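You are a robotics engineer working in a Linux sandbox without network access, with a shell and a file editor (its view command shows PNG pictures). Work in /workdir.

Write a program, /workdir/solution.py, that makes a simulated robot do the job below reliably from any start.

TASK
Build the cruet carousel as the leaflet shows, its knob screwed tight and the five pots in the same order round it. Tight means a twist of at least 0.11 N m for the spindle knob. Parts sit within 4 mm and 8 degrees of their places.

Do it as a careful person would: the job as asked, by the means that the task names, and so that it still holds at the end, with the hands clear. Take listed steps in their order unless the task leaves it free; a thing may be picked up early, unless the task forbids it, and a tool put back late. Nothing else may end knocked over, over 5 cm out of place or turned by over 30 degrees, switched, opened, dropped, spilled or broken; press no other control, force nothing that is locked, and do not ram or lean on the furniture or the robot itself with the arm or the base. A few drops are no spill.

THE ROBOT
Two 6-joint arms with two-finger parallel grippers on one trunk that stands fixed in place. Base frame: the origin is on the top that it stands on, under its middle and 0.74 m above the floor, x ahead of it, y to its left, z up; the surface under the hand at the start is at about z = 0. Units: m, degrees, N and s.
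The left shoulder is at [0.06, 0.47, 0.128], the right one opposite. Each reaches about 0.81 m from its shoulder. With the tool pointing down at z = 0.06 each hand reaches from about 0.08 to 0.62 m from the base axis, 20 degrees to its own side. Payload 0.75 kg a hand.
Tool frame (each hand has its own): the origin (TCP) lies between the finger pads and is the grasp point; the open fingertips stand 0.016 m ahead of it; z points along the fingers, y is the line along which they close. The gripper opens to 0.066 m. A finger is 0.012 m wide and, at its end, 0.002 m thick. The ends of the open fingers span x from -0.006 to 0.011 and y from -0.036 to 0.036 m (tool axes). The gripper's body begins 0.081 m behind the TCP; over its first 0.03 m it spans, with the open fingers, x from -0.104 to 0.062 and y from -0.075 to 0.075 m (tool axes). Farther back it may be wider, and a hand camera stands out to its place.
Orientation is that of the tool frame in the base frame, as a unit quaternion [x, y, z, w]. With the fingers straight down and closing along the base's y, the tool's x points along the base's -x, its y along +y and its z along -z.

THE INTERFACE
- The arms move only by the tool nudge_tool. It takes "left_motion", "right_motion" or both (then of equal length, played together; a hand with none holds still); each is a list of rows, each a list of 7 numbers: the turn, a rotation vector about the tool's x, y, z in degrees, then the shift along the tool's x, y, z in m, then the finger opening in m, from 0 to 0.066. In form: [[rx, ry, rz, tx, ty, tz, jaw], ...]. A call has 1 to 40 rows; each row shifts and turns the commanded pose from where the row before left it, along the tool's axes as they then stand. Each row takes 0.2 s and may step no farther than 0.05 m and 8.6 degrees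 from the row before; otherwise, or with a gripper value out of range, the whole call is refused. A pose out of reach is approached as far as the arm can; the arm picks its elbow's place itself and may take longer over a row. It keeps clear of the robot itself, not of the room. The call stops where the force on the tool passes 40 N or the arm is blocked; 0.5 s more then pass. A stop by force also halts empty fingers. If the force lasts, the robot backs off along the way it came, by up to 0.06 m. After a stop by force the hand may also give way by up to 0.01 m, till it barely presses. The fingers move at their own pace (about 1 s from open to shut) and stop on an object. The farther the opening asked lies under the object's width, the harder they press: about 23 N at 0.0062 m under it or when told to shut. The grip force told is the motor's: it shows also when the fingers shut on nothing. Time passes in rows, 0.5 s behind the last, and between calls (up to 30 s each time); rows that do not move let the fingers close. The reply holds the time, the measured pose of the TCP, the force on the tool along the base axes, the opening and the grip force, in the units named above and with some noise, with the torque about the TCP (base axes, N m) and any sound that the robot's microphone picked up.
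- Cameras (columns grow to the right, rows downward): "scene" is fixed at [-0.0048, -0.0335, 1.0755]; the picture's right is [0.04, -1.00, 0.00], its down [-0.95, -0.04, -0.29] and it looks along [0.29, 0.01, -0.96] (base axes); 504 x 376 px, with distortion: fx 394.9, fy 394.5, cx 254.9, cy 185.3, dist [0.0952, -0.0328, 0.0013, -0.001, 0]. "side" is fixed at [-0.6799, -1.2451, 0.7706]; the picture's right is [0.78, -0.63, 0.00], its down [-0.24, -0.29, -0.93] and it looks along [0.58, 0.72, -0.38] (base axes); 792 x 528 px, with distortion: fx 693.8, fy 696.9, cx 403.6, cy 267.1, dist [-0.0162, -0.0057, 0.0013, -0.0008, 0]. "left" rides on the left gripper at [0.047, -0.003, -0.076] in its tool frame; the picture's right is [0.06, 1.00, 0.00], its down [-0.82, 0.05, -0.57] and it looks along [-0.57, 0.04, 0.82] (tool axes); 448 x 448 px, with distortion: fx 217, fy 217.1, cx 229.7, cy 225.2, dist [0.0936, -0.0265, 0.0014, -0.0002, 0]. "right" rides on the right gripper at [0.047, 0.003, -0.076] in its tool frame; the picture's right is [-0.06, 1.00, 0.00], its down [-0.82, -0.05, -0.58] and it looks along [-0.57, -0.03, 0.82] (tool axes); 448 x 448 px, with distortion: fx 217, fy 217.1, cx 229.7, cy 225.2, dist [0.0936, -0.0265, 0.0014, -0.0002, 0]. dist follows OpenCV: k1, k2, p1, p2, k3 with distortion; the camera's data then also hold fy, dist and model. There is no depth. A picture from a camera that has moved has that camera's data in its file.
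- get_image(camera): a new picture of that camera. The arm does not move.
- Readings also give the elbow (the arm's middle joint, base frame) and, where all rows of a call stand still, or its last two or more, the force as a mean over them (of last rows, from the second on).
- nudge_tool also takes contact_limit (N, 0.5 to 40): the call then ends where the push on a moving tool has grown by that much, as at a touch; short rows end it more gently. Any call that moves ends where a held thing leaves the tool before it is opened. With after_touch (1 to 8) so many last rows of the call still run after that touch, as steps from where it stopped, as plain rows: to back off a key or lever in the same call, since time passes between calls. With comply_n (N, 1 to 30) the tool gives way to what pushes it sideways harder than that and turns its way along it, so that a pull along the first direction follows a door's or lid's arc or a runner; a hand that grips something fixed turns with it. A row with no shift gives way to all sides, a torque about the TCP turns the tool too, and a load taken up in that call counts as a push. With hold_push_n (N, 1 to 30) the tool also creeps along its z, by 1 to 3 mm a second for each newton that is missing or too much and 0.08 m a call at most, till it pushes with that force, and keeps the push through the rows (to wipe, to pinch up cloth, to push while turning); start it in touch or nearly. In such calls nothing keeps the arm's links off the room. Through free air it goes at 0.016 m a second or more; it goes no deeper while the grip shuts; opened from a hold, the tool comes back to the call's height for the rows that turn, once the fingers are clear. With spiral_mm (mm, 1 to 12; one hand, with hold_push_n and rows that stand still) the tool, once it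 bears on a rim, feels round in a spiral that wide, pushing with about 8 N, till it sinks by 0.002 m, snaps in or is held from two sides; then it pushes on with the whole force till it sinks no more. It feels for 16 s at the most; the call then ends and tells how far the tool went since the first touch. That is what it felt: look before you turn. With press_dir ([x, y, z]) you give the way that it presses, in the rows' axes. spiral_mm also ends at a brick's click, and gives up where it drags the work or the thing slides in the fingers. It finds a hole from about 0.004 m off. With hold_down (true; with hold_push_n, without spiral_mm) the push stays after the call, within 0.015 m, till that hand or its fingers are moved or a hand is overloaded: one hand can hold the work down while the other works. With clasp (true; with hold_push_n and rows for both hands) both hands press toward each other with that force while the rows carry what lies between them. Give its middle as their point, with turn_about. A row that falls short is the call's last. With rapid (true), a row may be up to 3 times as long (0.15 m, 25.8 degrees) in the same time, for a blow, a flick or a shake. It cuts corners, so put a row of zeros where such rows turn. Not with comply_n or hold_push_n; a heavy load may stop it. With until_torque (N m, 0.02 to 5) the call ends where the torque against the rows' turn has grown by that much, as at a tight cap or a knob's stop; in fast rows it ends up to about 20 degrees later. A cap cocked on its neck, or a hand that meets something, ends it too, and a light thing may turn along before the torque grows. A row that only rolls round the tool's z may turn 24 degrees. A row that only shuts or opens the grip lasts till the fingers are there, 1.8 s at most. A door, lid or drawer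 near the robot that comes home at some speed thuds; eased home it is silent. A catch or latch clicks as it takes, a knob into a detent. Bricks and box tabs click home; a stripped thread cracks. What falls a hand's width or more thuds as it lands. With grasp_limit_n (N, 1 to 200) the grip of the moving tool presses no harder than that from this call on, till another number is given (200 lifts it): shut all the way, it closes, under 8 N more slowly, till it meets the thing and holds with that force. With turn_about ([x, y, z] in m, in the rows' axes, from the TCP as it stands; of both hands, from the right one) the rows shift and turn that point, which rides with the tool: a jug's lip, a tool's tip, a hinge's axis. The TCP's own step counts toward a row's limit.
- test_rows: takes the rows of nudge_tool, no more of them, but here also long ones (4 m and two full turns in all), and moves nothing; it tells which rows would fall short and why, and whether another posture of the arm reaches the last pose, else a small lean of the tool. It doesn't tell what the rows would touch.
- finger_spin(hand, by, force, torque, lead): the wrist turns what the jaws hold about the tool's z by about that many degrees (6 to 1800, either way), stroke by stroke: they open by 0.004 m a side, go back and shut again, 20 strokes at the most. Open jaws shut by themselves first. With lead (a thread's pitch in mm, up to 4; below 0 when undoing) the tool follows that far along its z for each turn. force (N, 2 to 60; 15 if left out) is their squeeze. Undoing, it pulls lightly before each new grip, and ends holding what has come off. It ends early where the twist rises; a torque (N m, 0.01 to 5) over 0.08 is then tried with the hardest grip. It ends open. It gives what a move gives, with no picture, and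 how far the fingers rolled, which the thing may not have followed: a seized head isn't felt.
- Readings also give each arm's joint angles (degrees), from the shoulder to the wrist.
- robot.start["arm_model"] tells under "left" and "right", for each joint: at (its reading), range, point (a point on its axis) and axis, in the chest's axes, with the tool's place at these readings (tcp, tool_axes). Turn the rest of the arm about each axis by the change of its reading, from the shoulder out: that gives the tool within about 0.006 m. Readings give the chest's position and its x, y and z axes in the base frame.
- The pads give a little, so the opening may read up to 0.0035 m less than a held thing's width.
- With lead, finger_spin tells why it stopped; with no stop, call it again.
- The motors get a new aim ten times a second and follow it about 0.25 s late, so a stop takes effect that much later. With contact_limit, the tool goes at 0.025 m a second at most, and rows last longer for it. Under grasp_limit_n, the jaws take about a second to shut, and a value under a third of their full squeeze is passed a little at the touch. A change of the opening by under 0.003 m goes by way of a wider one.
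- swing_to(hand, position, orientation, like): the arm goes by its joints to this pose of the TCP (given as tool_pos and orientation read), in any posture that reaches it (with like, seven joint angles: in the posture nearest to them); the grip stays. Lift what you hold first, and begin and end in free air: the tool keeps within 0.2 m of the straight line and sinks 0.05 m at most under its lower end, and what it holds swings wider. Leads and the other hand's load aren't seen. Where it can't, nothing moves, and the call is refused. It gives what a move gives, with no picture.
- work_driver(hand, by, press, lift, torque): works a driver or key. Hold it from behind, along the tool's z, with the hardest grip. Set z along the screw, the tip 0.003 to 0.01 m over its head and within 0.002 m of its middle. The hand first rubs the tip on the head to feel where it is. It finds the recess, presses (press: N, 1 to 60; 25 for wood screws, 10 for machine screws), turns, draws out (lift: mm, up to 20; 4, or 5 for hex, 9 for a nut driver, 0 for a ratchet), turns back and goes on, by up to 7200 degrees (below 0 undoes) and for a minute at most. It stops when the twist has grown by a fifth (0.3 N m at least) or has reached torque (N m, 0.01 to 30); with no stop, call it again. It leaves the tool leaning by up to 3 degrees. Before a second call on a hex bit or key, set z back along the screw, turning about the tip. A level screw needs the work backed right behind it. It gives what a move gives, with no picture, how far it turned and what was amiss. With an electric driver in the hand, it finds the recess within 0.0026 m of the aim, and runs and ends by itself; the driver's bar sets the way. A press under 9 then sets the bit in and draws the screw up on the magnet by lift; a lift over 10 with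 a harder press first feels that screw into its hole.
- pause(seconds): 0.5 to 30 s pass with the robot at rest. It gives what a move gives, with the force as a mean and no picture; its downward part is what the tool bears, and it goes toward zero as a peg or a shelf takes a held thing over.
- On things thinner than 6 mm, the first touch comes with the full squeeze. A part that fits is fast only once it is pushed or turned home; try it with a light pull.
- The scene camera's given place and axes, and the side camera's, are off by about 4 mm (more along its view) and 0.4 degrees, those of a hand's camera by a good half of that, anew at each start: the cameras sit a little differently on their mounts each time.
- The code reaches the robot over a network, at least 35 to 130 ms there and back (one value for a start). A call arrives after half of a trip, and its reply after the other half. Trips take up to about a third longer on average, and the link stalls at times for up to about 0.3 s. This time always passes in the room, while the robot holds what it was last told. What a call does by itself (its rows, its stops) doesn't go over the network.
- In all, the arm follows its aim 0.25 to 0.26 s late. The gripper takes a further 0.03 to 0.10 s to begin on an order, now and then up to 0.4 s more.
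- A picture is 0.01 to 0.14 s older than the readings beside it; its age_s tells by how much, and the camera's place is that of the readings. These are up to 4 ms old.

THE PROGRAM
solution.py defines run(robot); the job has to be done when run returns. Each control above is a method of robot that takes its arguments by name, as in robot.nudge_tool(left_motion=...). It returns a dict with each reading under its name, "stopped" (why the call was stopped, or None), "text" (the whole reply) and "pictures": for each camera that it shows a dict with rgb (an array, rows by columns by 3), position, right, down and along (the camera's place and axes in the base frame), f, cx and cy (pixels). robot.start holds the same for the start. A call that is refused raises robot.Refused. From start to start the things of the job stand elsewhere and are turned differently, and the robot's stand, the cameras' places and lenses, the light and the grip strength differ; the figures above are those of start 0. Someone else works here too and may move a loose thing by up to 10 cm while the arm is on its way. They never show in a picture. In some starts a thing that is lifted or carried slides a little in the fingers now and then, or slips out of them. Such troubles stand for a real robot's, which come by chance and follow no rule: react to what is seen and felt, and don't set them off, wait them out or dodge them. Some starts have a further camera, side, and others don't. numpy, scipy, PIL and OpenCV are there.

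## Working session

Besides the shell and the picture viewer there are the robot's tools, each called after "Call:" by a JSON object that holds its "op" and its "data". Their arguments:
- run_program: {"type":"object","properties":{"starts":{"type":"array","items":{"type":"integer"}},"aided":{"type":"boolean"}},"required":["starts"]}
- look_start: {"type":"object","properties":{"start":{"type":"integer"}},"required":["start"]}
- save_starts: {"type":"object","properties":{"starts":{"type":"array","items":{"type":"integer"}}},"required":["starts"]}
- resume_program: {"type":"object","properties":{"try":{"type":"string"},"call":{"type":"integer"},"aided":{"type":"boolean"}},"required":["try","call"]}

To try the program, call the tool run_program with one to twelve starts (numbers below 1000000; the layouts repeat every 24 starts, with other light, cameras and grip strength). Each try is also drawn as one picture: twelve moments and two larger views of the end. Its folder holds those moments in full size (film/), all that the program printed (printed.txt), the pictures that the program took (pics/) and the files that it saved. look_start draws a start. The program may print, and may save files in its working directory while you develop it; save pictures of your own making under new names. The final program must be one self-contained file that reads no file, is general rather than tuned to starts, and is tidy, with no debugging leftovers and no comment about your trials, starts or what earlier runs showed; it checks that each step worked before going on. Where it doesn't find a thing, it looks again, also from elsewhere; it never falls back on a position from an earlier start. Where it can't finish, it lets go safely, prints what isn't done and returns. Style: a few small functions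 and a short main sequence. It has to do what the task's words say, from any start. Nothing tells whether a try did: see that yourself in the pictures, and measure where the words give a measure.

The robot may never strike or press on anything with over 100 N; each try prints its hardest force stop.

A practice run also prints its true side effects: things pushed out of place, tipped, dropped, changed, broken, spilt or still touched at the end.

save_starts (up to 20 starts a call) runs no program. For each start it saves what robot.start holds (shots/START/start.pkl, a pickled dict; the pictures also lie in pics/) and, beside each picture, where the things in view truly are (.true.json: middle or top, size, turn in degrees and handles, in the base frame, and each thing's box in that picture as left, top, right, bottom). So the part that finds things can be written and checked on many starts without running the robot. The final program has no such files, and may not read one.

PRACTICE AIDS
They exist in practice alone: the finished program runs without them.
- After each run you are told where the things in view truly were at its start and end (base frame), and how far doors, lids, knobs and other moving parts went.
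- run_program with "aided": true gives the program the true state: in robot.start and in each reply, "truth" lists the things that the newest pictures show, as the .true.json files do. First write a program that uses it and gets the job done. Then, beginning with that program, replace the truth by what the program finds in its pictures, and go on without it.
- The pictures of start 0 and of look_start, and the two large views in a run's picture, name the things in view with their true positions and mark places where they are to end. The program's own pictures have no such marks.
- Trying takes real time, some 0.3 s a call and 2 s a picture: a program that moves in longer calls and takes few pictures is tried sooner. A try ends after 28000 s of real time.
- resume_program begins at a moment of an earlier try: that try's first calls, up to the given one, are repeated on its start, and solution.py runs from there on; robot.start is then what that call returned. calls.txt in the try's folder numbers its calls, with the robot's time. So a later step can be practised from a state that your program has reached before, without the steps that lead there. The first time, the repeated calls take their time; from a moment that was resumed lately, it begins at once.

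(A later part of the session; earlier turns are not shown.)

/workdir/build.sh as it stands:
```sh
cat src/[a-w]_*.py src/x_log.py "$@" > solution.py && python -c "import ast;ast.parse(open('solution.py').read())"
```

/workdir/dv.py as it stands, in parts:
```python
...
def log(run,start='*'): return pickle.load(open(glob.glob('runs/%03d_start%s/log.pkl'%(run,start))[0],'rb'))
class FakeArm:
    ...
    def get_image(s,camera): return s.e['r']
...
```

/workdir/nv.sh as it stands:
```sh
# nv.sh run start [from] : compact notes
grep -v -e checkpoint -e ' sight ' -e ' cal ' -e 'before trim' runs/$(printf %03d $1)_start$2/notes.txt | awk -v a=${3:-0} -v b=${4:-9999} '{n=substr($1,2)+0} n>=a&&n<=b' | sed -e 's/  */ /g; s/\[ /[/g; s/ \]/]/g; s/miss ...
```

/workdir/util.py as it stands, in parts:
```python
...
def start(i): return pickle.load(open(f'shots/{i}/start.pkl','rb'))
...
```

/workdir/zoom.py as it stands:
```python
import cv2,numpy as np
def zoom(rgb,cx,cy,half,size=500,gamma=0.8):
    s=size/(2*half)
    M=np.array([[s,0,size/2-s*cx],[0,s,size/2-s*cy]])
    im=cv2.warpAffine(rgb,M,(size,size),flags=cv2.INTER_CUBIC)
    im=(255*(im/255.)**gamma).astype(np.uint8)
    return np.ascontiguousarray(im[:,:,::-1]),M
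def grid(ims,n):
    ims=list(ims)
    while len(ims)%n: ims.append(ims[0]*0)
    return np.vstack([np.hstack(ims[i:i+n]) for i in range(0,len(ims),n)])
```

```bash
cd /workdir; cat > t42.py <<'E'
from dv import *
run,st,a,b=map(int,sys.argv[1:5])
L=log(run,st); last=None
for e in L:
    if not a<=e['n']<=b: continue
    t=e['r'].get('truth') or []; t=t['things'] if isinstance(t,dict) else t
    k=[x for x in t if 'knob' in x['name']]; bs=[x for x in t if 'base' in x['name']]
    kw=e['kw']; side='left' if 'left_motion' in kw else 'right' if 'right_motion' in kw else kw.get('hand',kw.get('camera'))
    if side=='scene': continue
    m=np.array(kw.get(side+'_motion',[[0]*7])); r=e['r']
    print(e['n'],e['name'][:5],'rz %.0f'%m[:,2].sum(),'jaw %.0f'%(m[-1,6]*1e3),'| w %.1f'%(r[side+'_grip_width']*1e3),'q6 %.0f'%r[side+'_joint angles'][6],'z %.1f'%(r[side+'_tool_pos'][2]*1e3),'F',r[side+'_ft_force'],'Tz',r[side+'_torque'][2],'|',[(x['centre'],x['yaw'],x['tilt']) for x in k],[x['yaw'] for x in bs], 'SOUND' if 'sound' in r['text'].lower() else '')
E
python t42.py 21 28 188 262; grep -o "knob[^\"]*" runs/021_start28/calls.txt | head -3
```

```text
188 nudge rz -0 jaw 0 | w 27.2 q6 7 z 126.9 F [7.9, -12.5, -0.7] Tz 0.01 | [([0.368, 0.07, 0.12], 92.0, 1)] [-86.0] 
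189 nudge rz 0 jaw 0 | w 27.2 q6 7 z 118.4 F [4.1, -4.5, 15.2] Tz -0.02 | [([0.368, 0.069, 0.111], 92.0, 0)] [-86.0] 
190 nudge rz 0 jaw 46 | w 46.2 q6 7 z 115.3 F [1.4, -2.6, 3.5] Tz 0.05 | [([0.368, 0.069, 0.111], 92.0, 0)] [-86.0] 
191 nudge rz -140 jaw 46 | w 46.2 q6 147 z 111.9 F [-4.0, 5.2, -1.1] Tz 0.0 | [([0.368, 0.069, 0.111], 92.0, 0)] [-86.0] 
192 nudge rz 0 jaw 0 | w 25.3 q6 147 z 112.0 F [-3.6, 5.1, 0.6] Tz -0.04 | [([0.368, 0.069, 0.111], 92.0, 0)] [-86.0] 
193 nudge rz 290 jaw 0 | w 24.8 q6 -142 z 110.2 F [-0.8, 0.6, 3.6] Tz 0.04 | [([0.368, 0.069, 0.111], 164.0, 0)] [-86.0] 
194 nudge rz 0 jaw 46 | w 46.2 q6 -142 z 108.9 F [4.4, -5.7, 3.0] Tz 0.04 | [([0.368, 0.069, 0.111], 164.0, 0)] [-86.0] 
195 nudge rz -289 jaw 46 | w 46.2 q6 147 z 110.4 F [4.1, -5.0, 4.6] Tz 0.0 | [([0.368, 0.069, 0.111], 164.0, 0)] [-86.0] 
196 nudge rz 0 jaw 0 | w 25.1 q6 147 z 110.3 F [2.4, -2.3, 6.5] Tz 0.02 | [([0.368, 0.069, 0.111], 167.0, 0)] [-86.0] 
197 nudge rz 289 jaw 0 | w 24.6 q6 -142 z 108.8 F [1.9, -1.5, 4.4] Tz 0.12 | [([0.367, 0.07, 0.11], -121.0, 0)] [-86.0] 
198 nudge rz 0 jaw 46 | w 45.6 q6 -142 z 108.7 F [3.5, -3.5, 2.4] Tz 0.01 | [([0.367, 0.07, 0.11], -121.0, 0)] [-86.0] 
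199 nudge rz -290 jaw 46 | w 45.6 q6 147 z 108.6 F [4.6, -5.1, 2.6] Tz 0.01 | [([0.367, 0.07, 0.11], -121.0, 0)] [-86.0] 
200 nudge rz 0 jaw 0 | w 24.6 q6 147 z 108.5 F [5.8, -5.8, 4.5] Tz -0.05 | [([0.367, 0.07, 0.11], -120.0, 0)] [-86.0] 
201 nudge rz 290 jaw 0 | w 24.6 q6 -142 z 107.2 F [7.3, -9.0, 10.2] Tz 0.08 | [([0.367, 0.07, 0.109], -49.0, 0)] [-85.0] 
202 nudge rz 0 jaw 46 | w 45.5 q6 -142 z 107.0 F [3.9, -4.8, 1.5] Tz -0.01 | [([0.367, 0.07, 0.109], -49.0, 0)] [-85.0] 
203 nudge rz -289 jaw 46 | w 45.5 q6 146 z 108.0 F [4.6, -6.6, 4.2] Tz -0.01 | [([0.367, 0.07, 0.109], -49.0, 0)] [-85.0] 
204 nudge rz 0 jaw 0 | w 24.6 q6 147 z 107.9 F [0.4, -0.3, 2.0] Tz 0.02 | [([0.367, 0.07, 0.109], -47.0, 0)] [-85.0] 
205 nudge rz 290 jaw 0 | w 24.5 q6 -142 z 106.7 F [-1.4, 2.6, -3.0] Tz 0.03 | [([0.367, 0.07, 0.108], 24.0, 0)] [-85.0] 
206 nudge rz 0 jaw 46 | w 45.7 q6 -142 z 106.5 F [2.1, -4.9, 1.8] Tz -0.01 | [([0.367, 0.07, 0.108], 24.0, 0)] [-85.0] 
207 nudge rz -290 jaw 46 | w 45.7 q6 147 z 107.6 F [3.7, -4.6, 2.8] Tz 0.0 | [([0.367, 0.07, 0.108], 24.0, 0)] [-85.0] 
208 nudge rz 0 jaw 0 | w 25.0 q6 147 z 107.6 F [0.6, -1.4, 3.5] Tz 0.03 | [([0.367, 0.07, 0.108], 25.0, 0)] [-85.0] 
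209 nudge rz 290 jaw 0 | w 24.6 q6 -142 z 106.6 F [-3.9, 4.9, 0.6] Tz 0.03 | [([0.367, 0.07, 0.107], 96.0, 0)] [-85.0] 
210 nudge rz 0 jaw 46 | w 45.9 q6 -142 z 106.6 F [0.1, 0.4, 0.5] Tz 0.02 | [([0.367, 0.07, 0.107], 96.0, 0)] [-85.0] 
211 nudge rz -289 jaw 46 | w 45.9 q6 147 z 106.2 F [4.1, -4.1, 1.8] Tz 0.0 | [([0.367, 0.07, 0.107], 96.0, 0)] [-85.0] 
212 nudge rz 0 jaw 0 | w 24.8 q6 147 z 106.3 F [4.3, -5.5, 3.3] Tz 0.01 | [([0.367, 0.07, 0.107], 97.0, 0)] [-85.0] 
213 nudge rz 290 jaw 0 | w 24.8 q6 120 z 105.9 F [-1.4, 2.4, -0.1] Tz -0.15 | [([0.367, 0.07, 0.107], 70.0, 0)] [-85.0] 
214 nudge rz 2 jaw 0 | w 24.7 q6 119 z 105.9 F [-0.7, 0.6, 0.7] Tz 0.07 | [([0.367, 0.07, 0.107], 69.0, 0)] [-85.0] 
215 nudge rz 2 jaw 0 | w 24.7 q6 116 z 105.9 F [5.6, -6.6, 2.6] Tz 0.14 | [([0.367, 0.07, 0.107], 67.0, 0)] [-85.0] 
216 nudge rz 2 jaw 0 | w 24.7 q6 114 z 105.9 F [-1.0, 3.1, -0.1] Tz 0.13 | [([0.367, 0.07, 0.107], 64.0, 0)] [-85.0] 
217 nudge rz 2 jaw 0 | w 24.7 q6 112 z 105.9 F [0.8, -0.3, -0.1] Tz 0.21 | [([0.367, 0.07, 0.107], 62.0, 0)] [-85.0] 
218 nudge rz 2 jaw 0 | w 24.7 q6 109 z 105.9 F [5.0, -6.6, 1.2] Tz 0.23 | [([0.367, 0.07, 0.107], 59.0, 0)] [-85.0] 
219 nudge rz 2 jaw 0 | w 24.7 q6 106 z 105.9 F [-2.3, 4.0, 0.2] Tz 0.17 | [([0.367, 0.07, 0.107], 57.0, 0)] [-85.0] 
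220 nudge rz 2 jaw 0 | w 24.7 q6 104 z 105.9 F [-8.7, 10.7, -1.8] Tz 0.17 | [([0.367, 0.07, 0.107], 55.0, 0)] [-85.0] 
221 nudge rz 2 jaw 0 | w 24.7 q6 101 z 105.9 F [-4.1, 5.2, 0.6] Tz 0.09 | [([0.367, 0.07, 0.107], 51.0, 0)] [-85.0] 
222 nudge rz 2 jaw 0 | w 24.7 q6 98 z 105.9 F [-4.9, 6.7, -0.2] Tz 0.1 | [([0.367, 0.07, 0.107], 49.0, 0)] [-85.0] 
223 nudge rz 2 jaw 0 | w 24.7 q6 96 z 105.9 F [-5.1, 7.6, -0.8] Tz 0.1 | [([0.367, 0.07, 0.107], 47.0, 0)] [-85.0] 
224 nudge rz 2 jaw 0 | w 24.7 q6 94 z 105.9 F [-4.7, 6.3, -0.8] Tz 0.11 | [([0.367, 0.07, 0.107], 44.0, 0)] [-85.0] 
225 nudge rz 2 jaw 0 | w 24.7 q6 91 z 105.9 F [0.3, -0.2, 0.4] Tz 0.14 | [([0.367, 0.07, 0.107], 42.0, 0)] [-85.0] 
226 nudge rz 2 jaw 0 | w 24.7 q6 89 z 105.9 F [0.3, -0.3, -0.7] Tz 0.12 | [([0.367, 0.07, 0.107], 39.0, 0)] [-85.0] 
227 nudge rz 2 jaw 0 | w 24.7 q6 86 z 105.9 F [-5.1, 5.5, 0.1] Tz 0.11 | [([0.367, 0.07, 0.107], 37.0, 0)] [-85.0] 
228 nudge rz 2 jaw 0 | w 24.7 q6 84 z 105.9 F [-4.5, 6.6, -0.4] Tz 0.1 | [([0.367, 0.07, 0.107], 34.0, 0)] [-85.0] 
229 nudge rz 2 jaw 0 | w 24.7 q6 82 z 105.9 F [-5.3, 6.4, -0.1] Tz 0.11 | [([0.367, 0.07, 0.107], 32.0, 0)] [-85.0] 
230 nudge rz 2 jaw 0 | w 24.7 q6 79 z 105.9 F [-3.2, 5.1, -0.3] Tz 0.1 | [([0.367, 0.07, 0.107], 29.0, 0)] [-85.0] 
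231 nudge rz 2 jaw 0 | w 24.7 q6 76 z 105.9 F [-6.5, 8.8, -2.0] Tz 0.07 | [([0.367, 0.07, 0.107], 27.0, 0)] [-85.0] 
232 nudge rz 2 jaw 0 | w 24.7 q6 74 z 105.8 F [-0.3, 0.2, 0.7] Tz 0.08 | [([0.367, 0.07, 0.107], 24.0, 0)] [-85.0] 
233 nudge rz 2 jaw 0 | w 24.7 q6 71 z 105.8 F [0.7, 0.5, 0.4] Tz 0.11 | [([0.367, 0.07, 0.107], 22.0, 0)] [-85.0] 
234 nudge rz 2 jaw 0 | w 24.7 q6 69 z 105.8 F [-3.9, 7.0, 0.4] Tz 0.08 | [([0.367, 0.07, 0.107], 19.0, 0)] [-85.0] 
235 nudge rz 2 jaw 0 | w 24.7 q6 66 z 105.8 F [-5.8, 6.5, -0.3] Tz 0.1 | [([0.367, 0.07, 0.107], 17.0, 0)] [-85.0] 
236 nudge rz 2 jaw 0 | w 24.7 q6 64 z 105.8 F [-5.5, 6.7, 0.8] Tz 0.11 | [([0.367, 0.07, 0.107], 14.0, 0)] [-85.0] 
237 nudge rz 2 jaw 0 | w 24.7 q6 61 z 105.8 F [-5.2, 6.8, -0.1] Tz 0.02 | [([0.367, 0.07, 0.107], 12.0, 0)] [-85.0] 
238 nudge rz 2 jaw 0 | w 24.7 q6 58 z 105.8 F [-4.9, 7.5, 0.3] Tz 0.06 | [([0.367, 0.07, 0.107], 9.0, 0)] [-85.0] 
239 nudge rz 2 jaw 0 | w 24.7 q6 56 z 105.8 F [-2.3, 5.3, 0.8] Tz 0.06 | [([0.367, 0.07, 0.107], 7.0, 0)] [-85.0] 
240 nudge rz 0 jaw 46 | w 45.7 q6 56 z 106.0 F [-2.6, 2.9, -1.5] Tz 0.0 | [([0.367, 0.07, 0.107], 7.0, 0)] [-85.0] 
241 swing rz 0 jaw 0 | w 45.7 q6 56 z 106.5 F [-5.6, 7.5, -4.2] Tz 0.04 | [([0.367, 0.07, 0.107], 7.0, 0)] [-85.0] 
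242 nudge rz -0 jaw 46 | w 45.7 q6 56 z 127.1 F [-10.6, 13.0, -4.5] Tz 0.02 | [([0.367, 0.07, 0.107], 7.0, 0)] [-85.0] 
243 nudge rz 0 jaw 46 | w 45.7 q6 56 z 115.6 F [11.1, -16.6, 1.8] Tz 0.04 | [([0.367, 0.07, 0.107], 7.0, 0)] [-85.0] 
244 nudge rz -92 jaw 46 | w 45.7 q6 147 z 117.1 F [10.4, -13.8, 1.7] Tz 0.0 | [([0.367, 0.07, 0.107], 7.0, 0)] [-85.0] 
245 nudge rz 0 jaw 0 | w 27.9 q6 147 z 117.1 F [3.0, -5.4, -1.3] Tz -0.09 | [([0.367, 0.07, 0.107], 11.0, 0)] [-85.0] 
246 nudge rz 290 jaw 0 | w 27.9 q6 -141 z 117.0 F [-1.3, 1.7, -6.1] Tz 0.05 | [([0.368, 0.07, 0.107], 83.0, 0)] [-85.0] 
247 nudge rz 0 jaw 46 | w 46.3 q6 -142 z 116.9 F [0.1, 0.6, 0.4] Tz -0.01 | [([0.368, 0.069, 0.106], 83.0, 0)] [-85.0] 
248 nudge rz -289 jaw 46 | w 46.3 q6 146 z 119.8 F [1.3, -4.0, -1.7] Tz -0.01 | [([0.368, 0.069, 0.106], 83.0, 0)] [-85.0] 
249 nudge rz 0 jaw 0 | w 28.1 q6 147 z 119.8 F [1.0, -4.7, 0.2] Tz -0.02 | [([0.368, 0.069, 0.106], 88.0, 0)] [-85.0] 
250 nudge rz 289 jaw 0 | w 28.1 q6 -142 z 119.3 F [5.2, -8.1, 0.0] Tz 0.04 | [([0.368, 0.069, 0.106], 159.0, 0)] [-84.0] 
251 nudge rz 0 jaw 46 | w 46.3 q6 -142 z 119.3 F [2.7, -1.7, 1.4] Tz 0.01 | [([0.368, 0.069, 0.106], 159.0, 0)] [-84.0] 
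252 nudge rz -290 jaw 46 | w 46.3 q6 147 z 121.5 F [4.9, -7.1, -0.1] Tz 0.01 | [([0.368, 0.069, 0.106], 159.0, 0)] [-84.0] 
253 nudge rz 0 jaw 0 | w 28.4 q6 147 z 121.6 F [7.1, -12.8, 3.2] Tz 0.04 | [([0.368, 0.069, 0.106], 165.0, 0)] [-84.0] 
254 nudge rz 290 jaw 0 | w 28.4 q6 88 z 121.4 F [-1.3, 0.4, -0.4] Tz -0.17 | [([0.368, 0.069, 0.105], 106.0, 0)] [-84.0] 
255 nudge rz 2 jaw 0 | w 28.4 q6 88 z 121.4 F [-4.5, 6.5, 0.7] Tz 0.16 | [([0.368, 0.069, 0.105], 105.0, 0)] [-84.0] 
256 nudge rz 2 jaw 0 | w 28.4 q6 85 z 121.4 F [-5.7, 5.1, -0.4] Tz 0.25 | [([0.368, 0.069, 0.105], 103.0, 0)] [-84.0] 
257 nudge rz 2 jaw 0 | w 28.4 q6 82 z 121.3 F [-2.8, 3.7, 0.4] Tz 0.23 | [([0.368, 0.069, 0.105], 100.0, 0)] [-84.0] 
258 nudge rz 2 jaw 0 | w 28.4 q6 80 z 121.3 F [-5.2, 5.5, 0.1] Tz 0.25 | [([0.368, 0.069, 0.105], 98.0, 0)] [-84.0] 
259 nudge rz 2 jaw 0 | w 28.4 q6 78 z 121.3 F [-4.3, 5.2, 0.0] Tz 0.3 | [([0.368, 0.069, 0.105], 96.0, 0)] [-84.0] 
260 nudge rz 0 jaw 41 | w 41.6 q6 78 z 121.3 F [-0.4, -0.1, -1.9] Tz -0.03 | [([0.368, 0.069, 0.105], 96.0, 0)] [-84.0] 
261 nudge rz -1 jaw 41 | w 41.6 q6 77 z 184.1 F [-9.8, 12.2, -7.3] Tz -0.03 | [([0.368, 0.069, 0.105], 96.0, 0)] [-84.0] 
262 swing rz 0 jaw 0 | w 41.6 q6 77 z 186.3 F [-3.6, 3.9, -3.2] Tz 0.0 | [([0.368, 0.069, 0.105], 96.0, 0)] [-84.0] 
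```

```bash
cd /workdir; sed -i "s/bs=\[x for x in t if 'base' in x\['name'\]\]/bs=[x for x in t if 'base' in x['name']]+[x for x in t if x['name']=='cruet platter']/" t42.py; python t42.py 21 30 213 241 | cut -c1-150; python t42.py 20 24 222 242 | cut -c1-150;  python t42.py 16 0 186 206 | cut -c1-150; python t42.py 21 29 338 352 | cut -c1-150
```

```text
213 nudge rz -0 jaw 0 | w 27.2 q6 -2 z 125.9 F [6.4, 13.6, 0.7] Tz -0.05 | [([0.216, -0.052, 0.12], 21.0, 2)] [-89.0, -54.0] 
214 nudge rz 1 jaw 0 | w 27.2 q6 -2 z 117.8 F [-0.6, 3.7, 16.2] Tz 0.04 | [([0.217, -0.052, 0.111], 21.0, 0)] [-89.0, -54.0] 
215 nudge rz 0 jaw 46 | w 46.0 q6 -2 z 113.6 F [1.6, 2.5, 3.7] Tz 0.01 | [([0.217, -0.052, 0.111], 21.0, 0)] [-89.0, -54.0] 
216 nudge rz -143 jaw 46 | w 46.0 q6 -144 z 111.3 F [0.9, 1.5, 3.1] Tz -0.04 | [([0.217, -0.052, 0.111], 21.0, 0)] [-89.0, -54.0] 
217 nudge rz 0 jaw 0 | w 25.3 q6 -145 z 111.1 F [-1.8, -2.8, 1.2] Tz -0.02 | [([0.217, -0.052, 0.111], 24.0, 0)] [-89.0, -54.0] 
218 nudge rz 290 jaw 0 | w 25.0 q6 144 z 109.8 F [-1.3, 4.2, 1.3] Tz -0.01 | [([0.217, -0.052, 0.111], 95.0, 0)] [-89.0, -54.0] 
219 nudge rz 0 jaw 46 | w 46.2 q6 145 z 109.2 F [1.8, 4.5, 1.7] Tz 0.02 | [([0.217, -0.052, 0.111], 95.0, 0)] [-89.0, -54.0] 
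220 nudge rz -290 jaw 46 | w 46.2 q6 -145 z 108.9 F [-1.3, -2.3, 1.0] Tz 0.01 | [([0.217, -0.052, 0.111], 95.0, 0)] [-89.0, -54.0] 
221 nudge rz 0 jaw 0 | w 24.7 q6 -145 z 109.1 F [-1.7, -1.4, 0.4] Tz -0.01 | [([0.217, -0.052, 0.111], 97.0, 0)] [-89.0, -54.0] 
222 nudge rz 290 jaw 0 | w 24.6 q6 144 z 107.8 F [-3.4, -3.4, -0.8] Tz 0.01 | [([0.217, -0.052, 0.11], 168.0, 0)] [-89.0, -54.0] 
223 nudge rz 0 jaw 46 | w 46.0 q6 145 z 107.8 F [-2.7, -5.6, -0.9] Tz 0.03 | [([0.217, -0.052, 0.11], 168.0, 0)] [-89.0, -54.0] 
224 nudge rz -290 jaw 46 | w 46.0 q6 -144 z 106.8 F [2.9, 5.3, 2.3] Tz -0.06 | [([0.217, -0.052, 0.11], 168.0, 0)] [-89.0, -54.0] 
225 nudge rz 0 jaw 0 | w 24.4 q6 -145 z 106.7 F [-1.8, 1.0, 0.5] Tz -0.05 | [([0.217, -0.052, 0.11], 173.0, 0)] [-89.0, -54.0] 
226 nudge rz 290 jaw 0 | w 24.4 q6 144 z 105.7 F [-1.1, 3.3, -0.1] Tz 0.05 | [([0.217, -0.052, 0.109], -117.0, 0)] [-89.0, -54.0] 
227 nudge rz 0 jaw 46 | w 46.4 q6 145 z 105.7 F [0.7, 2.2, 0.5] Tz 0.02 | [([0.217, -0.052, 0.109], -117.0, 0)] [-89.0, -54.0] 
228 nudge rz -290 jaw 46 | w 46.4 q6 -144 z 105.6 F [-1.5, -1.6, -1.8] Tz 0.01 | [([0.217, -0.052, 0.109], -117.0, 0)] [-89.0, -54.0] 
229 nudge rz 0 jaw 0 | w 24.5 q6 -145 z 105.4 F [-3.5, -5.3, -2.5] Tz 0.0 | [([0.217, -0.052, 0.109], -112.0, 0)] [-89.0, -54.0] 
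230 nudge rz 290 jaw 0 | w 24.5 q6 30 z 105.1 F [-1.1, -1.8, -0.2] Tz -0.1 | [([0.216, -0.053, 0.108], 73.0, 0)] [-89.0, -53.0] 
231 nudge rz 2 jaw 0 | w 24.5 q6 31 z 105.1 F [-2.6, -3.9, 0.0] Tz 0.06 | [([0.216, -0.053, 0.108], 72.0, 0)] [-89.0, -54.0] 
232 nudge rz 2 jaw 0 | w 24.5 q6 34 z 105.0 F [1.0, 4.7, 3.1] Tz 0.14 | [([0.216, -0.053, 0.108], 69.0, 0)] [-89.0, -54.0] 
233 nudge rz 2 jaw 0 | w 24.5 q6 36 z 105.0 F [1.0, 4.5, 4.8] Tz -0.03 | [([0.216, -0.053, 0.108], 66.0, 0)] [-89.0, -56.0] 
234 nudge rz 2 jaw 0 | w 24.5 q6 38 z 105.3 F [1.0, 5.4, 2.7] Tz 0.1 | [([0.216, -0.053, 0.108], 65.0, 0)] [-89.0, -57.0] 
235 nudge rz 2 jaw 0 | w 24.5 q6 41 z 105.3 F [2.0, 4.9, 3.3] Tz 0.12 | [([0.216, -0.053, 0.108], 62.0, 0)] [-89.0, -57.0] 
236 nudge rz 2 jaw 0 | w 24.5 q6 43 z 105.3 F [1.6, 2.7, 2.9] Tz 0.22 | [([0.216, -0.053, 0.108], 60.0, 0)] [-89.0, -57.0] 
237 nudge rz 2 jaw 0 | w 24.6 q6 46 z 105.3 F [1.0, 5.7, 3.6] Tz 0.25 | [([0.216, -0.053, 0.108], 57.0, 0)] [-89.0, -57.0] 
238 nudge rz 2 jaw 0 | w 24.4 q6 48 z 105.3 F [2.5, 6.0, 3.7] Tz 0.25 | [([0.216, -0.053, 0.108], 55.0, 0)] [-89.0, -57.0] 
239 nudge rz 0 jaw 37 | w 37.4 q6 50 z 105.2 F [2.3, 6.4, 2.3] Tz 0.05 | [([0.216, -0.053, 0.108], 55.0, 0)] [-89.0, -57.0] 
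240 nudge rz 0 jaw 37 | w 37.4 q6 49 z 170.6 F [-0.3, 0.7, -6.3] Tz 0.03 | [([0.216, -0.053, 0.108], 55.0, 0)] [-89.0, -57.0] 
241 swing rz 0 jaw 0 | w 37.4 q6 49 z 171.5 F [3.0, 9.1, 2.6] Tz -0.01 | [([0.216, -0.053, 0.108], 55.0, 0)] [-89.0, -57.0] 
222 nudge rz -290 jaw 46 | w 46.2 q6 -143 z 109.7 F [0.5, 1.5, 2.2] Tz 0.0 | [([0.289, -0.039, 0.11], 132.0, 0)] [-92.0, -59.0] 
223 nudge rz 0 jaw 0 | w 24.2 q6 -143 z 109.5 F [3.1, 6.1, 7.3] Tz 0.0 | [([0.289, -0.039, 0.11], 133.0, 0)] [-92.0, -59.0] 
224 nudge rz 290 jaw 0 | w 24.2 q6 146 z 108.9 F [-4.7, -6.7, -0.1] Tz 0.01 | [([0.289, -0.039, 0.109], -157.0, 0)] [-92.0, -59.0] 
225 nudge rz 0 jaw 46 | w 46.4 q6 146 z 108.9 F [0.9, 0.4, 0.2] Tz 0.04 | [([0.289, -0.039, 0.109], -157.0, 0)] [-92.0, -59.0] 
226 nudge rz -290 jaw 46 | w 46.4 q6 -143 z 108.9 F [2.0, 3.6, 1.4] Tz 0.02 | [([0.289, -0.039, 0.109], -157.0, 0)] [-92.0, -59.0] 
227 nudge rz 0 jaw 0 | w 24.6 q6 -143 z 109.1 F [-5.3, -7.1, 0.3] Tz -0.03 | [([0.289, -0.039, 0.109], -156.0, 0)] [-92.0, -59.0] 
228 nudge rz 290 jaw 0 | w 24.6 q6 24 z 108.6 F [0.6, 2.8, 0.6] Tz -0.09 | [([0.289, -0.039, 0.108], 37.0, 0)] [-92.0, -58.0] 
229 nudge rz 2 jaw 0 | w 24.6 q6 25 z 108.6 F [2.5, 4.0, 2.0] Tz 0.13 | [([0.289, -0.039, 0.108], 36.0, 0)] [-92.0, -59.0] 
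230 nudge rz 2 jaw 0 | w 24.6 q6 28 z 108.6 F [-1.4, -1.3, 0.5] Tz 0.17 | [([0.289, -0.039, 0.108], 33.0, 0)] [-92.0, -59.0] 
231 nudge rz 2 jaw 0 | w 24.6 q6 30 z 108.3 F [3.6, 5.8, 3.4] Tz 0.03 | [([0.289, -0.039, 0.108], 31.0, 0)] [-92.0, -61.0] 
232 nudge rz 2 jaw 0 | w 24.6 q6 32 z 108.3 F [-1.8, -1.8, -0.6] Tz 0.22 | [([0.289, -0.039, 0.108], 29.0, 0)] [-92.0, -62.0] 
233 nudge rz 2 jaw 0 | w 24.5 q6 35 z 108.3 F [3.1, 4.8, 3.4] Tz 0.19 | [([0.289, -0.039, 0.108], 26.0, 0)] [-92.0, -62.0] 
234 nudge rz 2 jaw 0 | w 24.5 q6 37 z 108.3 F [2.9, 5.8, 3.0] Tz 0.24 | [([0.289, -0.039, 0.108], 24.0, 0)] [-92.0, -62.0] 
235 nudge rz 2 jaw 0 | w 24.5 q6 40 z 108.4 F [-4.4, -5.4, -6.7] Tz 0.19 | [([0.289, -0.039, 0.108], 21.0, 0)] [-92.0, -62.0] 
236 nudge rz 0 jaw 38 | w 37.8 q6 41 z 108.5 F [-2.1, -2.6, -1.8] Tz 0.05 | [([0.289, -0.039, 0.108], 21.0, 0)] [-92.0, -62.0] 
237 nudge rz -0 jaw 38 | w 37.8 q6 41 z 173.9 F [-0.7, -0.4, -5.5] Tz -0.01 | [([0.289, -0.039, 0.108], 21.0, 0)] [-92.0, -62.0] 
238 swing rz 0 jaw 0 | w 37.8 q6 41 z 174.5 F [3.8, 7.9, 3.2] Tz 0.02 | [([0.289, -0.039, 0.108], 21.0, 0)] [-92.0, -62.0] 
239 nudge rz -10 jaw 66 | w 66.2 q6 30 z 227.4 F [7.4, 14.3, 5.2] Tz 0.0 | [([0.289, -0.039, 0.108], 21.0, 0)] [-92.0, -62.0] 
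186 nudge rz 0 jaw 0 | w 28.0 q6 -143 z 122.1 F [1.6, -0.4, -1.1] Tz 0.01 | [([0.29, -0.038, 0.11], 162.0, 0)] [-96.0, -56.0] 
187 nudge rz 290 jaw 0 | w 27.9 q6 146 z 122.1 F [-2.5, 1.6, -5.3] Tz 0.06 | [([0.288, -0.037, 0.109], -125.0, 0)] [-111.0, -70.0] 
188 nudge rz 0 jaw 46 | w 45.9 q6 146 z 122.4 F [0.9, 2.9, -4.1] Tz 0.03 | [([0.288, -0.037, 0.109], -125.0, 0)] [-111.0, -70.0] 
189 nudge rz -0 jaw 46 | w 45.9 q6 146 z 118.5 F [-0.2, 1.4, 3.9] Tz 0.02 | [([0.288, -0.037, 0.109], -125.0, 0)] [-111.0, -70.0] 
190 nudge rz -289 jaw 46 | w 45.9 q6 -143 z 115.0 F [-3.5, -4.8, 0.7] Tz -0.01 | [([0.288, -0.037, 0.109], -125.0, 0)] [-111.0, -70.0] 
191 nudge rz 0 jaw 0 | w 25.9 q6 -143 z 114.9 F [-2.1, -2.1, 2.3] Tz 0.0 | [([0.288, -0.037, 0.109], -122.0, 0)] [-111.0, -70.0] 
192 nudge rz 290 jaw 0 | w 25.9 q6 146 z 113.9 F [0.4, 2.2, 4.3] Tz 0.05 | [([0.288, -0.037, 0.108], -52.0, 0)] [-111.0, -70.0] 
193 nudge rz 0 jaw 46 | w 45.9 q6 146 z 113.6 F [2.5, 2.5, 3.2] Tz 0.01 | [([0.288, -0.037, 0.108], -52.0, 0)] [-111.0, -70.0] 
194 nudge rz -1 jaw 46 | w 45.9 q6 146 z 117.3 F [-1.5, -0.8, -6.6] Tz -0.06 | [([0.288, -0.037, 0.108], -52.0, 0)] [-111.0, -70.0] 
195 nudge rz -290 jaw 46 | w 45.9 q6 -143 z 122.1 F [4.0, 6.4, -0.7] Tz 0.0 | [([0.288, -0.037, 0.108], -52.0, 0)] [-111.0, -70.0] 
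196 nudge rz 0 jaw 0 | w 28.7 q6 -144 z 122.3 F [3.5, 6.5, 0.8] Tz 0.05 | [([0.288, -0.037, 0.108], -46.0, 0)] [-111.0, -70.0] 
197 nudge rz 290 jaw 0 | w 28.5 q6 146 z 121.9 F [-3.2, -1.3, -3.2] Tz 0.08 | [([0.288, -0.038, 0.107], 24.0, 0)] [-113.0, -72.0] 
198 nudge rz 0 jaw 46 | w 46.3 q6 146 z 123.8 F [0.5, 1.0, -2.7] Tz 0.01 | [([0.288, -0.038, 0.107], 24.0, 0)] [-113.0, -72.0] 
199 nudge rz -0 jaw 46 | w 46.3 q6 146 z 116.5 F [0.6, 2.1, 5.2] Tz -0.02 | [([0.288, -0.038, 0.107], 24.0, 0)] [-113.0, -72.0] 
200 nudge rz -290 jaw 46 | w 46.3 q6 -142 z 111.6 F [1.9, 3.8, 3.0] Tz -0.01 | [([0.288, -0.038, 0.107], 24.0, 0)] [-113.0, -72.0] 
201 nudge rz 0 jaw 0 | w 25.5 q6 -143 z 111.4 F [0.6, 2.2, 4.3] Tz -0.04 | [([0.288, -0.038, 0.107], 26.0, 0)] [-113.0, -72.0] 
202 nudge rz 290 jaw 0 | w 25.7 q6 146 z 110.4 F [1.7, 4.1, 4.8] Tz 0.02 | [([0.289, -0.038, 0.107], 97.0, 0)] [-113.0, -72.0] 
203 nudge rz 0 jaw 46 | w 45.7 q6 146 z 110.3 F [1.7, 3.5, 2.7] Tz 0.07 | [([0.289, -0.038, 0.107], 97.0, 0)] [-113.0, -72.0] 
204 nudge rz -0 jaw 46 | w 45.7 q6 146 z 114.8 F [-0.2, -0.5, -5.3] Tz -0.02 | [([0.289, -0.038, 0.107], 97.0, 0)] [-113.0, -72.0] 
205 nudge rz -290 jaw 46 | w 45.7 q6 -143 z 119.1 F [2.9, 5.4, -2.1] Tz -0.02 | [([0.289, -0.038, 0.107], 97.0, 0)] [-113.0, -72.0] 
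206 nudge rz 0 jaw 0 | w 28.5 q6 -143 z 119.3 F [3.7, 6.8, -0.2] Tz 0.01 | [([0.289, -0.038, 0.107], 97.0, 0)] [-113.0, -72.0] 
338 nudge rz -290 jaw 46 | w 45.5 q6 -141 z 115.6 F [-5.5, -9.9, -3.5] Tz -0.02 | [([0.316, -0.016, 0.107], -29.0, 0)] [-88.0, -50.0] 
339 nudge rz 0 jaw 0 | w 27.1 q6 -142 z 115.9 F [-6.9, -11.6, -3.1] Tz 0.01 | [([0.316, -0.016, 0.107], -28.0, 0)] [-88.0, -50.0] 
340 nudge rz 290 jaw 0 | w 26.8 q6 147 z 114.5 F [-7.8, -11.3, -4.4] Tz 0.03 | [([0.315, -0.016, 0.106], 43.0, 0)] [-87.0, -50.0] 
341 nudge rz 0 jaw 46 | w 46.2 q6 148 z 115.1 F [-5.8, -9.7, -4.2] Tz 0.03 | [([0.315, -0.016, 0.106], 43.0, 0)] [-87.0, -50.0] 
342 nudge rz -290 jaw 46 | w 46.2 q6 -141 z 116.7 F [4.8, 8.6, 3.0] Tz 0.01 | [([0.315, -0.016, 0.106], 43.0, 0)] [-87.0, -50.0] 
343 nudge rz 0 jaw 0 | w 28.2 q6 -142 z 116.6 F [4.1, 8.9, 4.2] Tz -0.01 | [([0.315, -0.016, 0.106], 43.0, 0)] [-87.0, -50.0] 
344 nudge rz 290 jaw 0 | w 27.7 q6 -11 z 115.0 F [0.7, 0.9, -0.7] Tz -0.15 | [([0.315, -0.016, 0.105], -88.0, 0)] [-88.0, -50.0] 
345 nudge rz 2 jaw 0 | w 27.4 q6 -10 z 114.9 F [1.2, 3.2, 1.1] Tz 0.18 | [([0.315, -0.016, 0.105], -89.0, 0)] [-88.0, -50.0] 
346 nudge rz 2 jaw 0 | w 27.4 q6 -7 z 114.9 F [-0.9, -1.4, 0.3] Tz 0.13 | [([0.315, -0.016, 0.105], -91.0, 0)] [-88.0, -50.0] 
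347 nudge rz 2 jaw 0 | w 27.4 q6 -5 z 114.8 F [4.8, 7.6, 5.0] Tz 0.17 | [([0.315, -0.016, 0.105], -94.0, 0)] [-88.0, -50.0] 
348 nudge rz 2 jaw 0 | w 27.2 q6 -2 z 114.8 F [-0.4, -0.8, 0.5] Tz 0.25 | [([0.315, -0.016, 0.105], -96.0, 0)] [-88.0, -50.0] 
349 nudge rz 2 jaw 0 | w 27.2 q6 0 z 114.7 F [4.9, 8.1, 4.5] Tz 0.19 | [([0.315, -0.016, 0.105], -98.0, 0)] [-88.0, -50.0] 
350 nudge rz 2 jaw 0 | w 27.2 q6 3 z 114.7 F [-0.9, -0.7, -0.3] Tz 0.19 | [([0.315, -0.016, 0.105], -101.0, 0)] [-88.0, -50.0] 
351 nudge rz 0 jaw 40 | w 40.3 q6 4 z 114.7 F [-0.7, -1.0, 0.1] Tz 0.02 | [([0.315, -0.016, 0.105], -101.0, 0)] [-88.0, -50.0] 
352 nudge rz -0 jaw 40 | w 40.3 q6 4 z 187.4 F [-9.5, -16.6, -5.7] Tz -0.02 | [([0.315, -0.016, 0.105], -101.0, 0)] [-88.0, -50.0] Traceback (most recent call last):
  File "/workdir/t42.py", line 11, in <module>
    print(e['n'],e['name'][:5],'rz %.0f'%m[:,2].sum(),'jaw %.0f'%(m[-1,6]*1e3),'| w %.1f'%(r[side+'_grip_width']*1e3),'q6 %.0f'%r[side+'_joint angles'][6],'z %.1f'%(r[side+'_tool_pos'][2]*1e3),'F',r[side+'_ft_force'],'Tz',r[side+'_torque'][2],'|',[(x['centre'],x['yaw'],x['tilt']) for x in k],[x['yaw'] for x in bs], 'SOUND' if 'sound' in r['text'].lower() else '')
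                                                                                           ~^^^^^^^^^^^^^^^^^^^^
KeyError: 'right_grip_width'
```

```bash
cd /workdir; mkdir -p old/src_0230; cp src/* old/src_0230/; cat > m6.py <<'E'
def show(r, side):
    t = r.get('truth') or []; t = t['things'] if isinstance(t, dict) else t
    print(r['text'][:900]); print([(x['name'], x['centre'], x['yaw']) for x in t if x['name'] in ('spindle knob', 'cruet stand base', 'cruet platter')]); print()
def run(robot):
    side = 'left'
    r = robot.swing_to(hand=side, position=(np.array(robot.start['left_tool_pos']) + (0, 0, 0.008)).tolist(), orientation=robot.start['left_orientation']); show(r, side)
    for k in range(3):
        r = robot.finger_spin(hand=side, by=1800, force=15, torque=0.18, lead=1.0); show(r, side)
    r = robot.nudge_tool(left_motion=[[0, 0, 0, 0, 0, -0.03, 0.05]] * 2); show(r, side)
    r = robot.get_image(camera='left'); show(r, side)
E
sh build.sh m6.py; sed -n 186,192p runs/021_start28/calls.txt | cut -c1-150
```

```text
186 479.2 s get_image
187 481.7 s nudge_tool
188 482.5 s nudge_tool
189 483.9 s nudge_tool
190 484.8 s nudge_tool
191 486.8 s nudge_tool
192 487.9 s nudge_tool
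```

Call:
{"op": "resume_program", "data": {"try": "021_start28", "call": 190, "aided": true}}

```text
start 28: the program ran to its end; ended at 651 s after 6 calls; force stops 0; side effects: none; picture: runs/022_start28/film.png
truly, at the start (base frame, m): cruet stand base middle [0.367, 0.069, 0.051], turned -86.0 degrees; roller middle [0.32, 0.443, 0.017], turned -61.0 degrees; roller middle [0.216, 0.04, 0.012], turned 98.0 degrees; roller middle [0.099, 0.189, 0.012], turned -126.0 degrees; roller middle [0.333, 0.378, 0.017], turned 26.0 degrees; roller middle [0.192, 0.1, 0.012], turned 151.0 degrees; roller middle [0.361, 0.281, 0.017], turned 11.0 degrees; cruet platter middle [0.361, -0.225, 0.028], turned -90.0 degrees; soy cruet middle [0.405, 0.36, 0.048], turned -92.0 degrees; vinegar cruet middle [0.247, 0.325, 0.048], turned -11.0 degrees; salt shaker middle [0.581, 0.326, 0.032], turned 84.0 degrees; pepper shaker middle [0.314, 0.534, 0.032], turned 10.0 degrees; chilli pot middle [0.115, 0.015, 0.023], turned 109.0 degrees; chilli pot lid middle [0.045, -0.208, 0.014], turned 32.0 degrees; spindle knob middle [0.196, 0.168, 0.014], turned 86.0 degrees; roller tray middle [0.321, 0.345, 0.013], turned -90.0 degrees
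truly, at the end (base frame, m): cruet stand base middle [0.367, 0.069, 0.051], turned -85.0 degrees; roller middle [0.301, 0.1, 0.032], turned 155.0 degrees; roller middle [0.361, 0.143, 0.032], turned -86.0 degrees; roller middle [0.307, 0.027, 0.032], turned -145.0 degrees; roller middle [0.428, 0.11, 0.032], turned -145.0 degrees; roller middle [0.373, -0.004, 0.032], turned 95.0 degrees; roller middle [0.435, 0.037, 0.032], turned -25.0 degrees; cruet platter middle [0.367, 0.069, 0.067], turned -85.0 degrees; soy cruet middle [0.405, 0.36, 0.048], turned -92.0 degrees; vinegar cruet middle [0.247, 0.325, 0.048], turned -11.0 degrees; salt shaker middle [0.581, 0.326, 0.032], turned 84.0 degrees; pepper shaker middle [0.314, 0.534, 0.032], turned 10.0 degrees; chilli pot middle [0.115, 0.015, 0.023], turned 109.0 degrees; chilli pot lid middle [0.045, -0.208, 0.014], turned 32.0 degrees; spindle knob middle [0.367, 0.069, 0.11], turned 155.0 degrees; cruet carousel leaflet middle [0.607, 0.036, 0.133], turned -92.0 degrees
4, 2.1, 103.9, -2.6]
right_elbow: [-0.0044, -0.4705, 0.4274]
chest position: [0.0, -0.0002, 0.1278]
chest axes: [[1.0, 0.0, 0.0], [0.0, 1.0, 0.0], [0.0, 0.0, 1.0]]
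fingers rolled: 220.0
strokes: 6
[('cruet stand base', [0.367, 0.069, 0.051], -85.0), ('cruet platter', [0.367, 0.069, 0.067], -85.0), ('spindle knob', [0.367, 0.069, 0.11], -103.0)]

t: 649.8
left_tool_pos: [0.369, 0.0724, 0.117]
left_orientation: [0.909, -0.415, 0.001, -0.031]
left_ft_force: [5.5, -4.4, 3.1]
left_torque: [0.16, 0.25, 0.06]
left_grip_width: 0.0275
left_grasp_force: 12.8
left_joint angles: [53.4, 32.3, 0.0, 64.0, -3.2, 85.2, -175.3]
left_elbow: [0.1866, 0.3021, 0.3494]
right_tool_pos: [0.3155, -0.4677, 0.4279]
right_orientation: [-0.02, 0.978, 0.01, 0.206]
right_ft_force: [-0.1, 0.9, 0.1]
right_torque: [-0.01, -0.03, -0.02]
right_grip_width: 0.066
right_grasp_force: 0.0
right_joint angles: [-1.1, -23.0, 0.0, 75.4, 2.1, 103.9, -2.6]
right_elbow: [-0.0027, -0.4722, 0.427]
chest position: [0.0, -0.0002, 0.1278]
chest axes: [[1.0, 0.0, 0.0], [0.0, 1.0, 0.0], [0.0, 0.0, 1.0]]
fingers rolled: 104.0
strokes: 5
stopped: the arm has no room for the strokes
[('cruet stand base', [0.367, 0.069, 0.051], -85.0), ('cruet platter', [0.367, 0.069, 0.067], -85.0), ('spindle knob', [0.367, 0.069, 0.11], 155.0)]

t: 650.8
left_tool_pos: [0.3659, 0.0692, 0.1603]
left_orientation: [0.909, -0.416, -0.002, -0.034]
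left_ft_force: [-4.6, 8.2, -5.8]
left_torque: [-0.26, -0.13, -0.09]
left_grip_width: 0.0502
left_grasp_force: 0.0
left_joint angles: [54.0, 32.5, 0.0, 55.5, -3.3, 94.0, -175.4]
left_elbow: [0.1859, 0.3, 0.3497]
left hand out of reach, approached as far as the arm can: row 2 (row 2: joint 6 at its end (1 is at the shoulder); short by 0.01 m and 1.0 degrees)
right_tool_pos: [0.3155, -0.4677, 0.4279]
right_orientation: [-0.02, 0.978, 0.01, 0.206]
right_ft_force: [-0.6, 0.4, 0.1]
right_torque: [-0.02, 0.01, 0.0]
right_grip_width: 0.066
right_grasp_force: 0.1
right_joint angles: [-1.1, -23.0, 0.0, 75.4, 2.1, 103.9, -2.6]
right_elbow: [-0.0027, -0.4722, 0.427]
left joints allow a turn about the tool's z of: [0.0, -350.0]
chest position: [0.0, -0.0002, 0.1278]
chest axes: [[1.0, 0.0, 0.0], [0.0, 1
[('cruet stand base', [0.367, 0.069, 0.051], -85.0), ('cruet platter', [0.367, 0.069, 0.067], -85.0), ('spindle knob', [0.367, 0.069, 0.11], 155.0)]

taken
[('cruet stand base', [0.367, 0.069, 0.051], -85.0), ('cruet platter', [0.367, 0.069, 0.067], -85.0), ('spindle knob', [0.367, 0.069, 0.11], 155.0)]
```

```bash
cd /workdir; sh nv.sh 21 29 425 470; for s in 28 29 30; do grep -h -e 'seated [vspcl]' -e 'put error' -e 'put again' runs/021_start$s/notes.txt | awk '/put/{p=p $0 " "} /seated/{print p "=>" $0; p=""}' | sed -e 's/  */ /g; s/\[ /[/g; s/ \]/]/g' | grep -v '^=>' | awk '{print substr($0,length($0)-190)}'; done; sh nv.sh 21 29 84 100
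```

```text
#428 refit platter 0.9043 94 [0.12 0.65 -0.34][1.66 -0.91 -0.08]
#428 seated soy 0.6233 [0.25 0.26 -0.][-1.34 2.53 -0.21] 0.3651
#430 choice pepper left 1.984 0.046 19.85 True
#432 pick change [-0.09 0.03 2.64][0.71 0.29 0.21]
#434 pick error [-0.2 0.12 0.23][-0.56 -0.87 1.64]
#435 width 0.0443
#437 held pepper 0.7232 [0.42 -7.67 0.19][-7.85 0.69 -0.61]
#437 refit platter 0.9119 420 [0.68 0.43 0.01][3.33 -1.56 0.37]
#439 hover error [0.12 0.05 -0.29][0. 0. 0.66]
#440 put error [-0.59 -0.28 -0.14][0.61 -1.09 3.5]
#441 put again [-0.86 -0.16 0.35][0.56 -1.29 3.42]
#445 refit platter 0.8808 193 [0.28 0.5 -0.52][0.42 -1.05 1.62]
#445 seated pepper 0.6198 [-4.18 2.5 -2.31][0.82 0.46 0.06] 4.873
#447 choice salt left 0.5856 0.046 10.03 True
#449 pick change [-0.08 -0.02 0.61][0.26 -0.5 -0.08]
#451 pick error [-0.04 -0.24 0.06][-1.85 -0.88 0.54]
#452 width 0.0444
#454 held salt 0.7411 [0.12 -0.12 0.02][-0.96 0.77 -1.37]
#454 refit platter 0.9383 324 [-0.23 1.15 0.8][-1.48 1.85 -0.32]
#456 hover error [-0.08 -0.03 -0.41][-0.19 0.37 -2.04]
#457 put error [-0.13 0.06 0.07][0.89 0.07 -1.06]
#461 refit platter 0.9813 107 [-0.2 0.06 0.03][0.3 0.57 0.36]
#461 seated salt 0.8214 [-2.36 -0.96 -0.43][2.2 -1.85 -0.14] 2.547
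#463 choice chilli left -0.4047 0.046 0.02644 True
#465 pick change [0.13 0.12 -2.84][-0.21 0.11 0.61]
#467 pick error [0.11 0.2 0.1][0.74 -0.46 1.04]
#468 width 0.045
#470 held chilli 0.7821 [0.4 0.01 0.][0.23 0.73 1.46]
#470 refit platter 0.9926 269 [0.97 -0.67 0.23][0.58 -3.48 -0.85]
0.07 1.63 -1.31] #152 put error [-0.35 -0.05 -0.17][0.08 -0.46 0.07] #277 put error [-0.46 -0.26 0.34][0.62 0.49 2.32] =>#281 seated vinegar 0.8041 [0.58 -0.23 -2.07][-1.04 1.23 -0.48] 0.6281
#294 put error [-0.1 0.1 -0.17][-1.9 0.75 -0.04] =>#298 seated soy 0.729 [-0.19 0.34 -0.09][-2.36 2.15 -0.06] 0.3884
#313 put error [-0.16 -0.06 0.06][0.74 -1.22 -1.07] =>#317 seated pepper 0.6074 [0.26 -0.96 2.36][3.16 -0.24 -0.09] 0.9993
#332 put error [0.06 0.06 -0.35][0.04 -0.18 -0.39] =>#336 seated salt 0.7888 [0.21 -2.24 -1.88][2.95 -0.11 -0.19] 2.253
#349 put error [-0.03 0.02 -0.03][1. -1.43 2.74] =>#353 seated chilli 0.8685 [-1.63 -1.76 -1.71][1.23 -2.75 -0.07] 2.401
#366 put error [0.03 0.2 -0.1][0.61 0.92 0.65] =>#370 seated lid 0.8619 [3.37 0.64 -0.07][1.4 -0.05 -0.03] 3.431
][0.6 -1.35 6.64] #272 put again [-0.16 0.17 -0.24][-1.01 -1.33 -0.12] #370 put error [0.25 0.1 0.23][0.41 0.14 -0.22] =>#374 seated vinegar 0.7076 [-0.03 0.05 2.25][-1.95 2.71 -0.58] 0.05884
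#424 put error [-0.36 -0.18 -0.01][0.25 -0.04 1.13] =>#428 seated soy 0.6233 [0.25 0.26 -0.][-1.34 2.53 -0.21] 0.3651
#440 put error [-0.59 -0.28 -0.14][0.61 -1.09 3.5] #441 put again [-0.86 -0.16 0.35][0.56 -1.29 3.42] =>#445 seated pepper 0.6198 [-4.18 2.5 -2.31][0.82 0.46 0.06] 4.873
#457 put error [-0.13 0.06 0.07][0.89 0.07 -1.06] =>#461 seated salt 0.8214 [-2.36 -0.96 -0.43][2.2 -1.85 -0.14] 2.547
#472 put error [-0.02 0.15 0.39][-0.31 -0.07 -2.11] =>#476 seated chilli 0.8651 [-1.63 -2.05 -2.47][1.38 -2.59 -0.06] 2.622
#488 put error [-0.3 0.03 0.25][-0.59 -0.78 1.36] =>#492 seated lid 0.7538 [0.68 1.81 2.88][0.31 -1.09 0.08] 1.932
7 -0.27][-1.87 0.17 0.1] #179 put error [-0.3 -0.1 -0.26][0.5 -0.27 0.48] #258 put error [-0.1 -0.02 -0.01][-0.71 1.4 2.73] =>#262 seated vinegar 0.7425 [1.41 -0.08 3.57][-1. 3.44 -0.6] 1.416
#276 put error [-0. -0.08 -0.23][-0.67 -0.88 0.47] =>#280 seated soy 0.8194 [-1.39 -0.04 2.86][-1.45 1.53 -0.22] 1.394
#291 put error [-0.15 -0.17 0.13][-0.52 0.05 -0.85] =>#295 seated pepper 0.7048 [6.03 -3.41 -2.61][0.68 0.76 -0.05] 6.931
#312 put error [-0.29 -0.01 0.08][0.12 -0.33 -1.04] =>#316 seated pepper 0.7535 [-0.86 -0.29 -2.44][0.7 -2.1 -0.29] 0.906
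#328 put error [0. -0.1 0.03][1.4 -0.28 0.75] =>#332 seated salt 0.8194 [-2.03 -1.21 2.77][2.08 -2.04 -0.07] 2.359
#344 put error [-0.24 -0.02 -0.08][0.24 -0.6 2.42] =>#348 seated chilli 0.76 [1.14 3.25 2.95][-2.94 -0.31 -0.14] 3.441
#360 put error [0.32 -0.24 0.13][-0.3 -0.18 0.64] =>#364 seated lid 0.8206 [-0.88 2.86 -1.32][0.27 0.1 0.23] 2.996
#84 refit base 0.6548 365 [-0.16 0.47 -0.12][0.98 -0.37 0.67]
#84 seated roller 0.5155 [-2.92 -0.01 -0.82][-0.41 -0.02 -0.12] 3.038
#87 choice roller left 4.762 0.024 0.000425 True
#89 pick change [-0.05 -0.06 -4.16][0.1 -0.33 -0.63]
#92 STOPPED nudge_tool stopped in row 4 (left hand): the force on the tool passed its limit at 44 N (the readings are from after the stop); the commanded pose is now the 
#92 TROUBLE the left arm was stopped: stopped in row 4 (left hand): the force on the tool passed its limit at 44 N (the readings are from after the stop); the commanded p
#95 choice roller left 3.416 0.024 0.1475 True
#97 pick change [0.01 -0.12 -6.04][-0.23 0.45 -0.14]
#99 pick error [-0.15 -0.1 -0.19][0.08 0.25 1.02]
#100 width 0.0226
```

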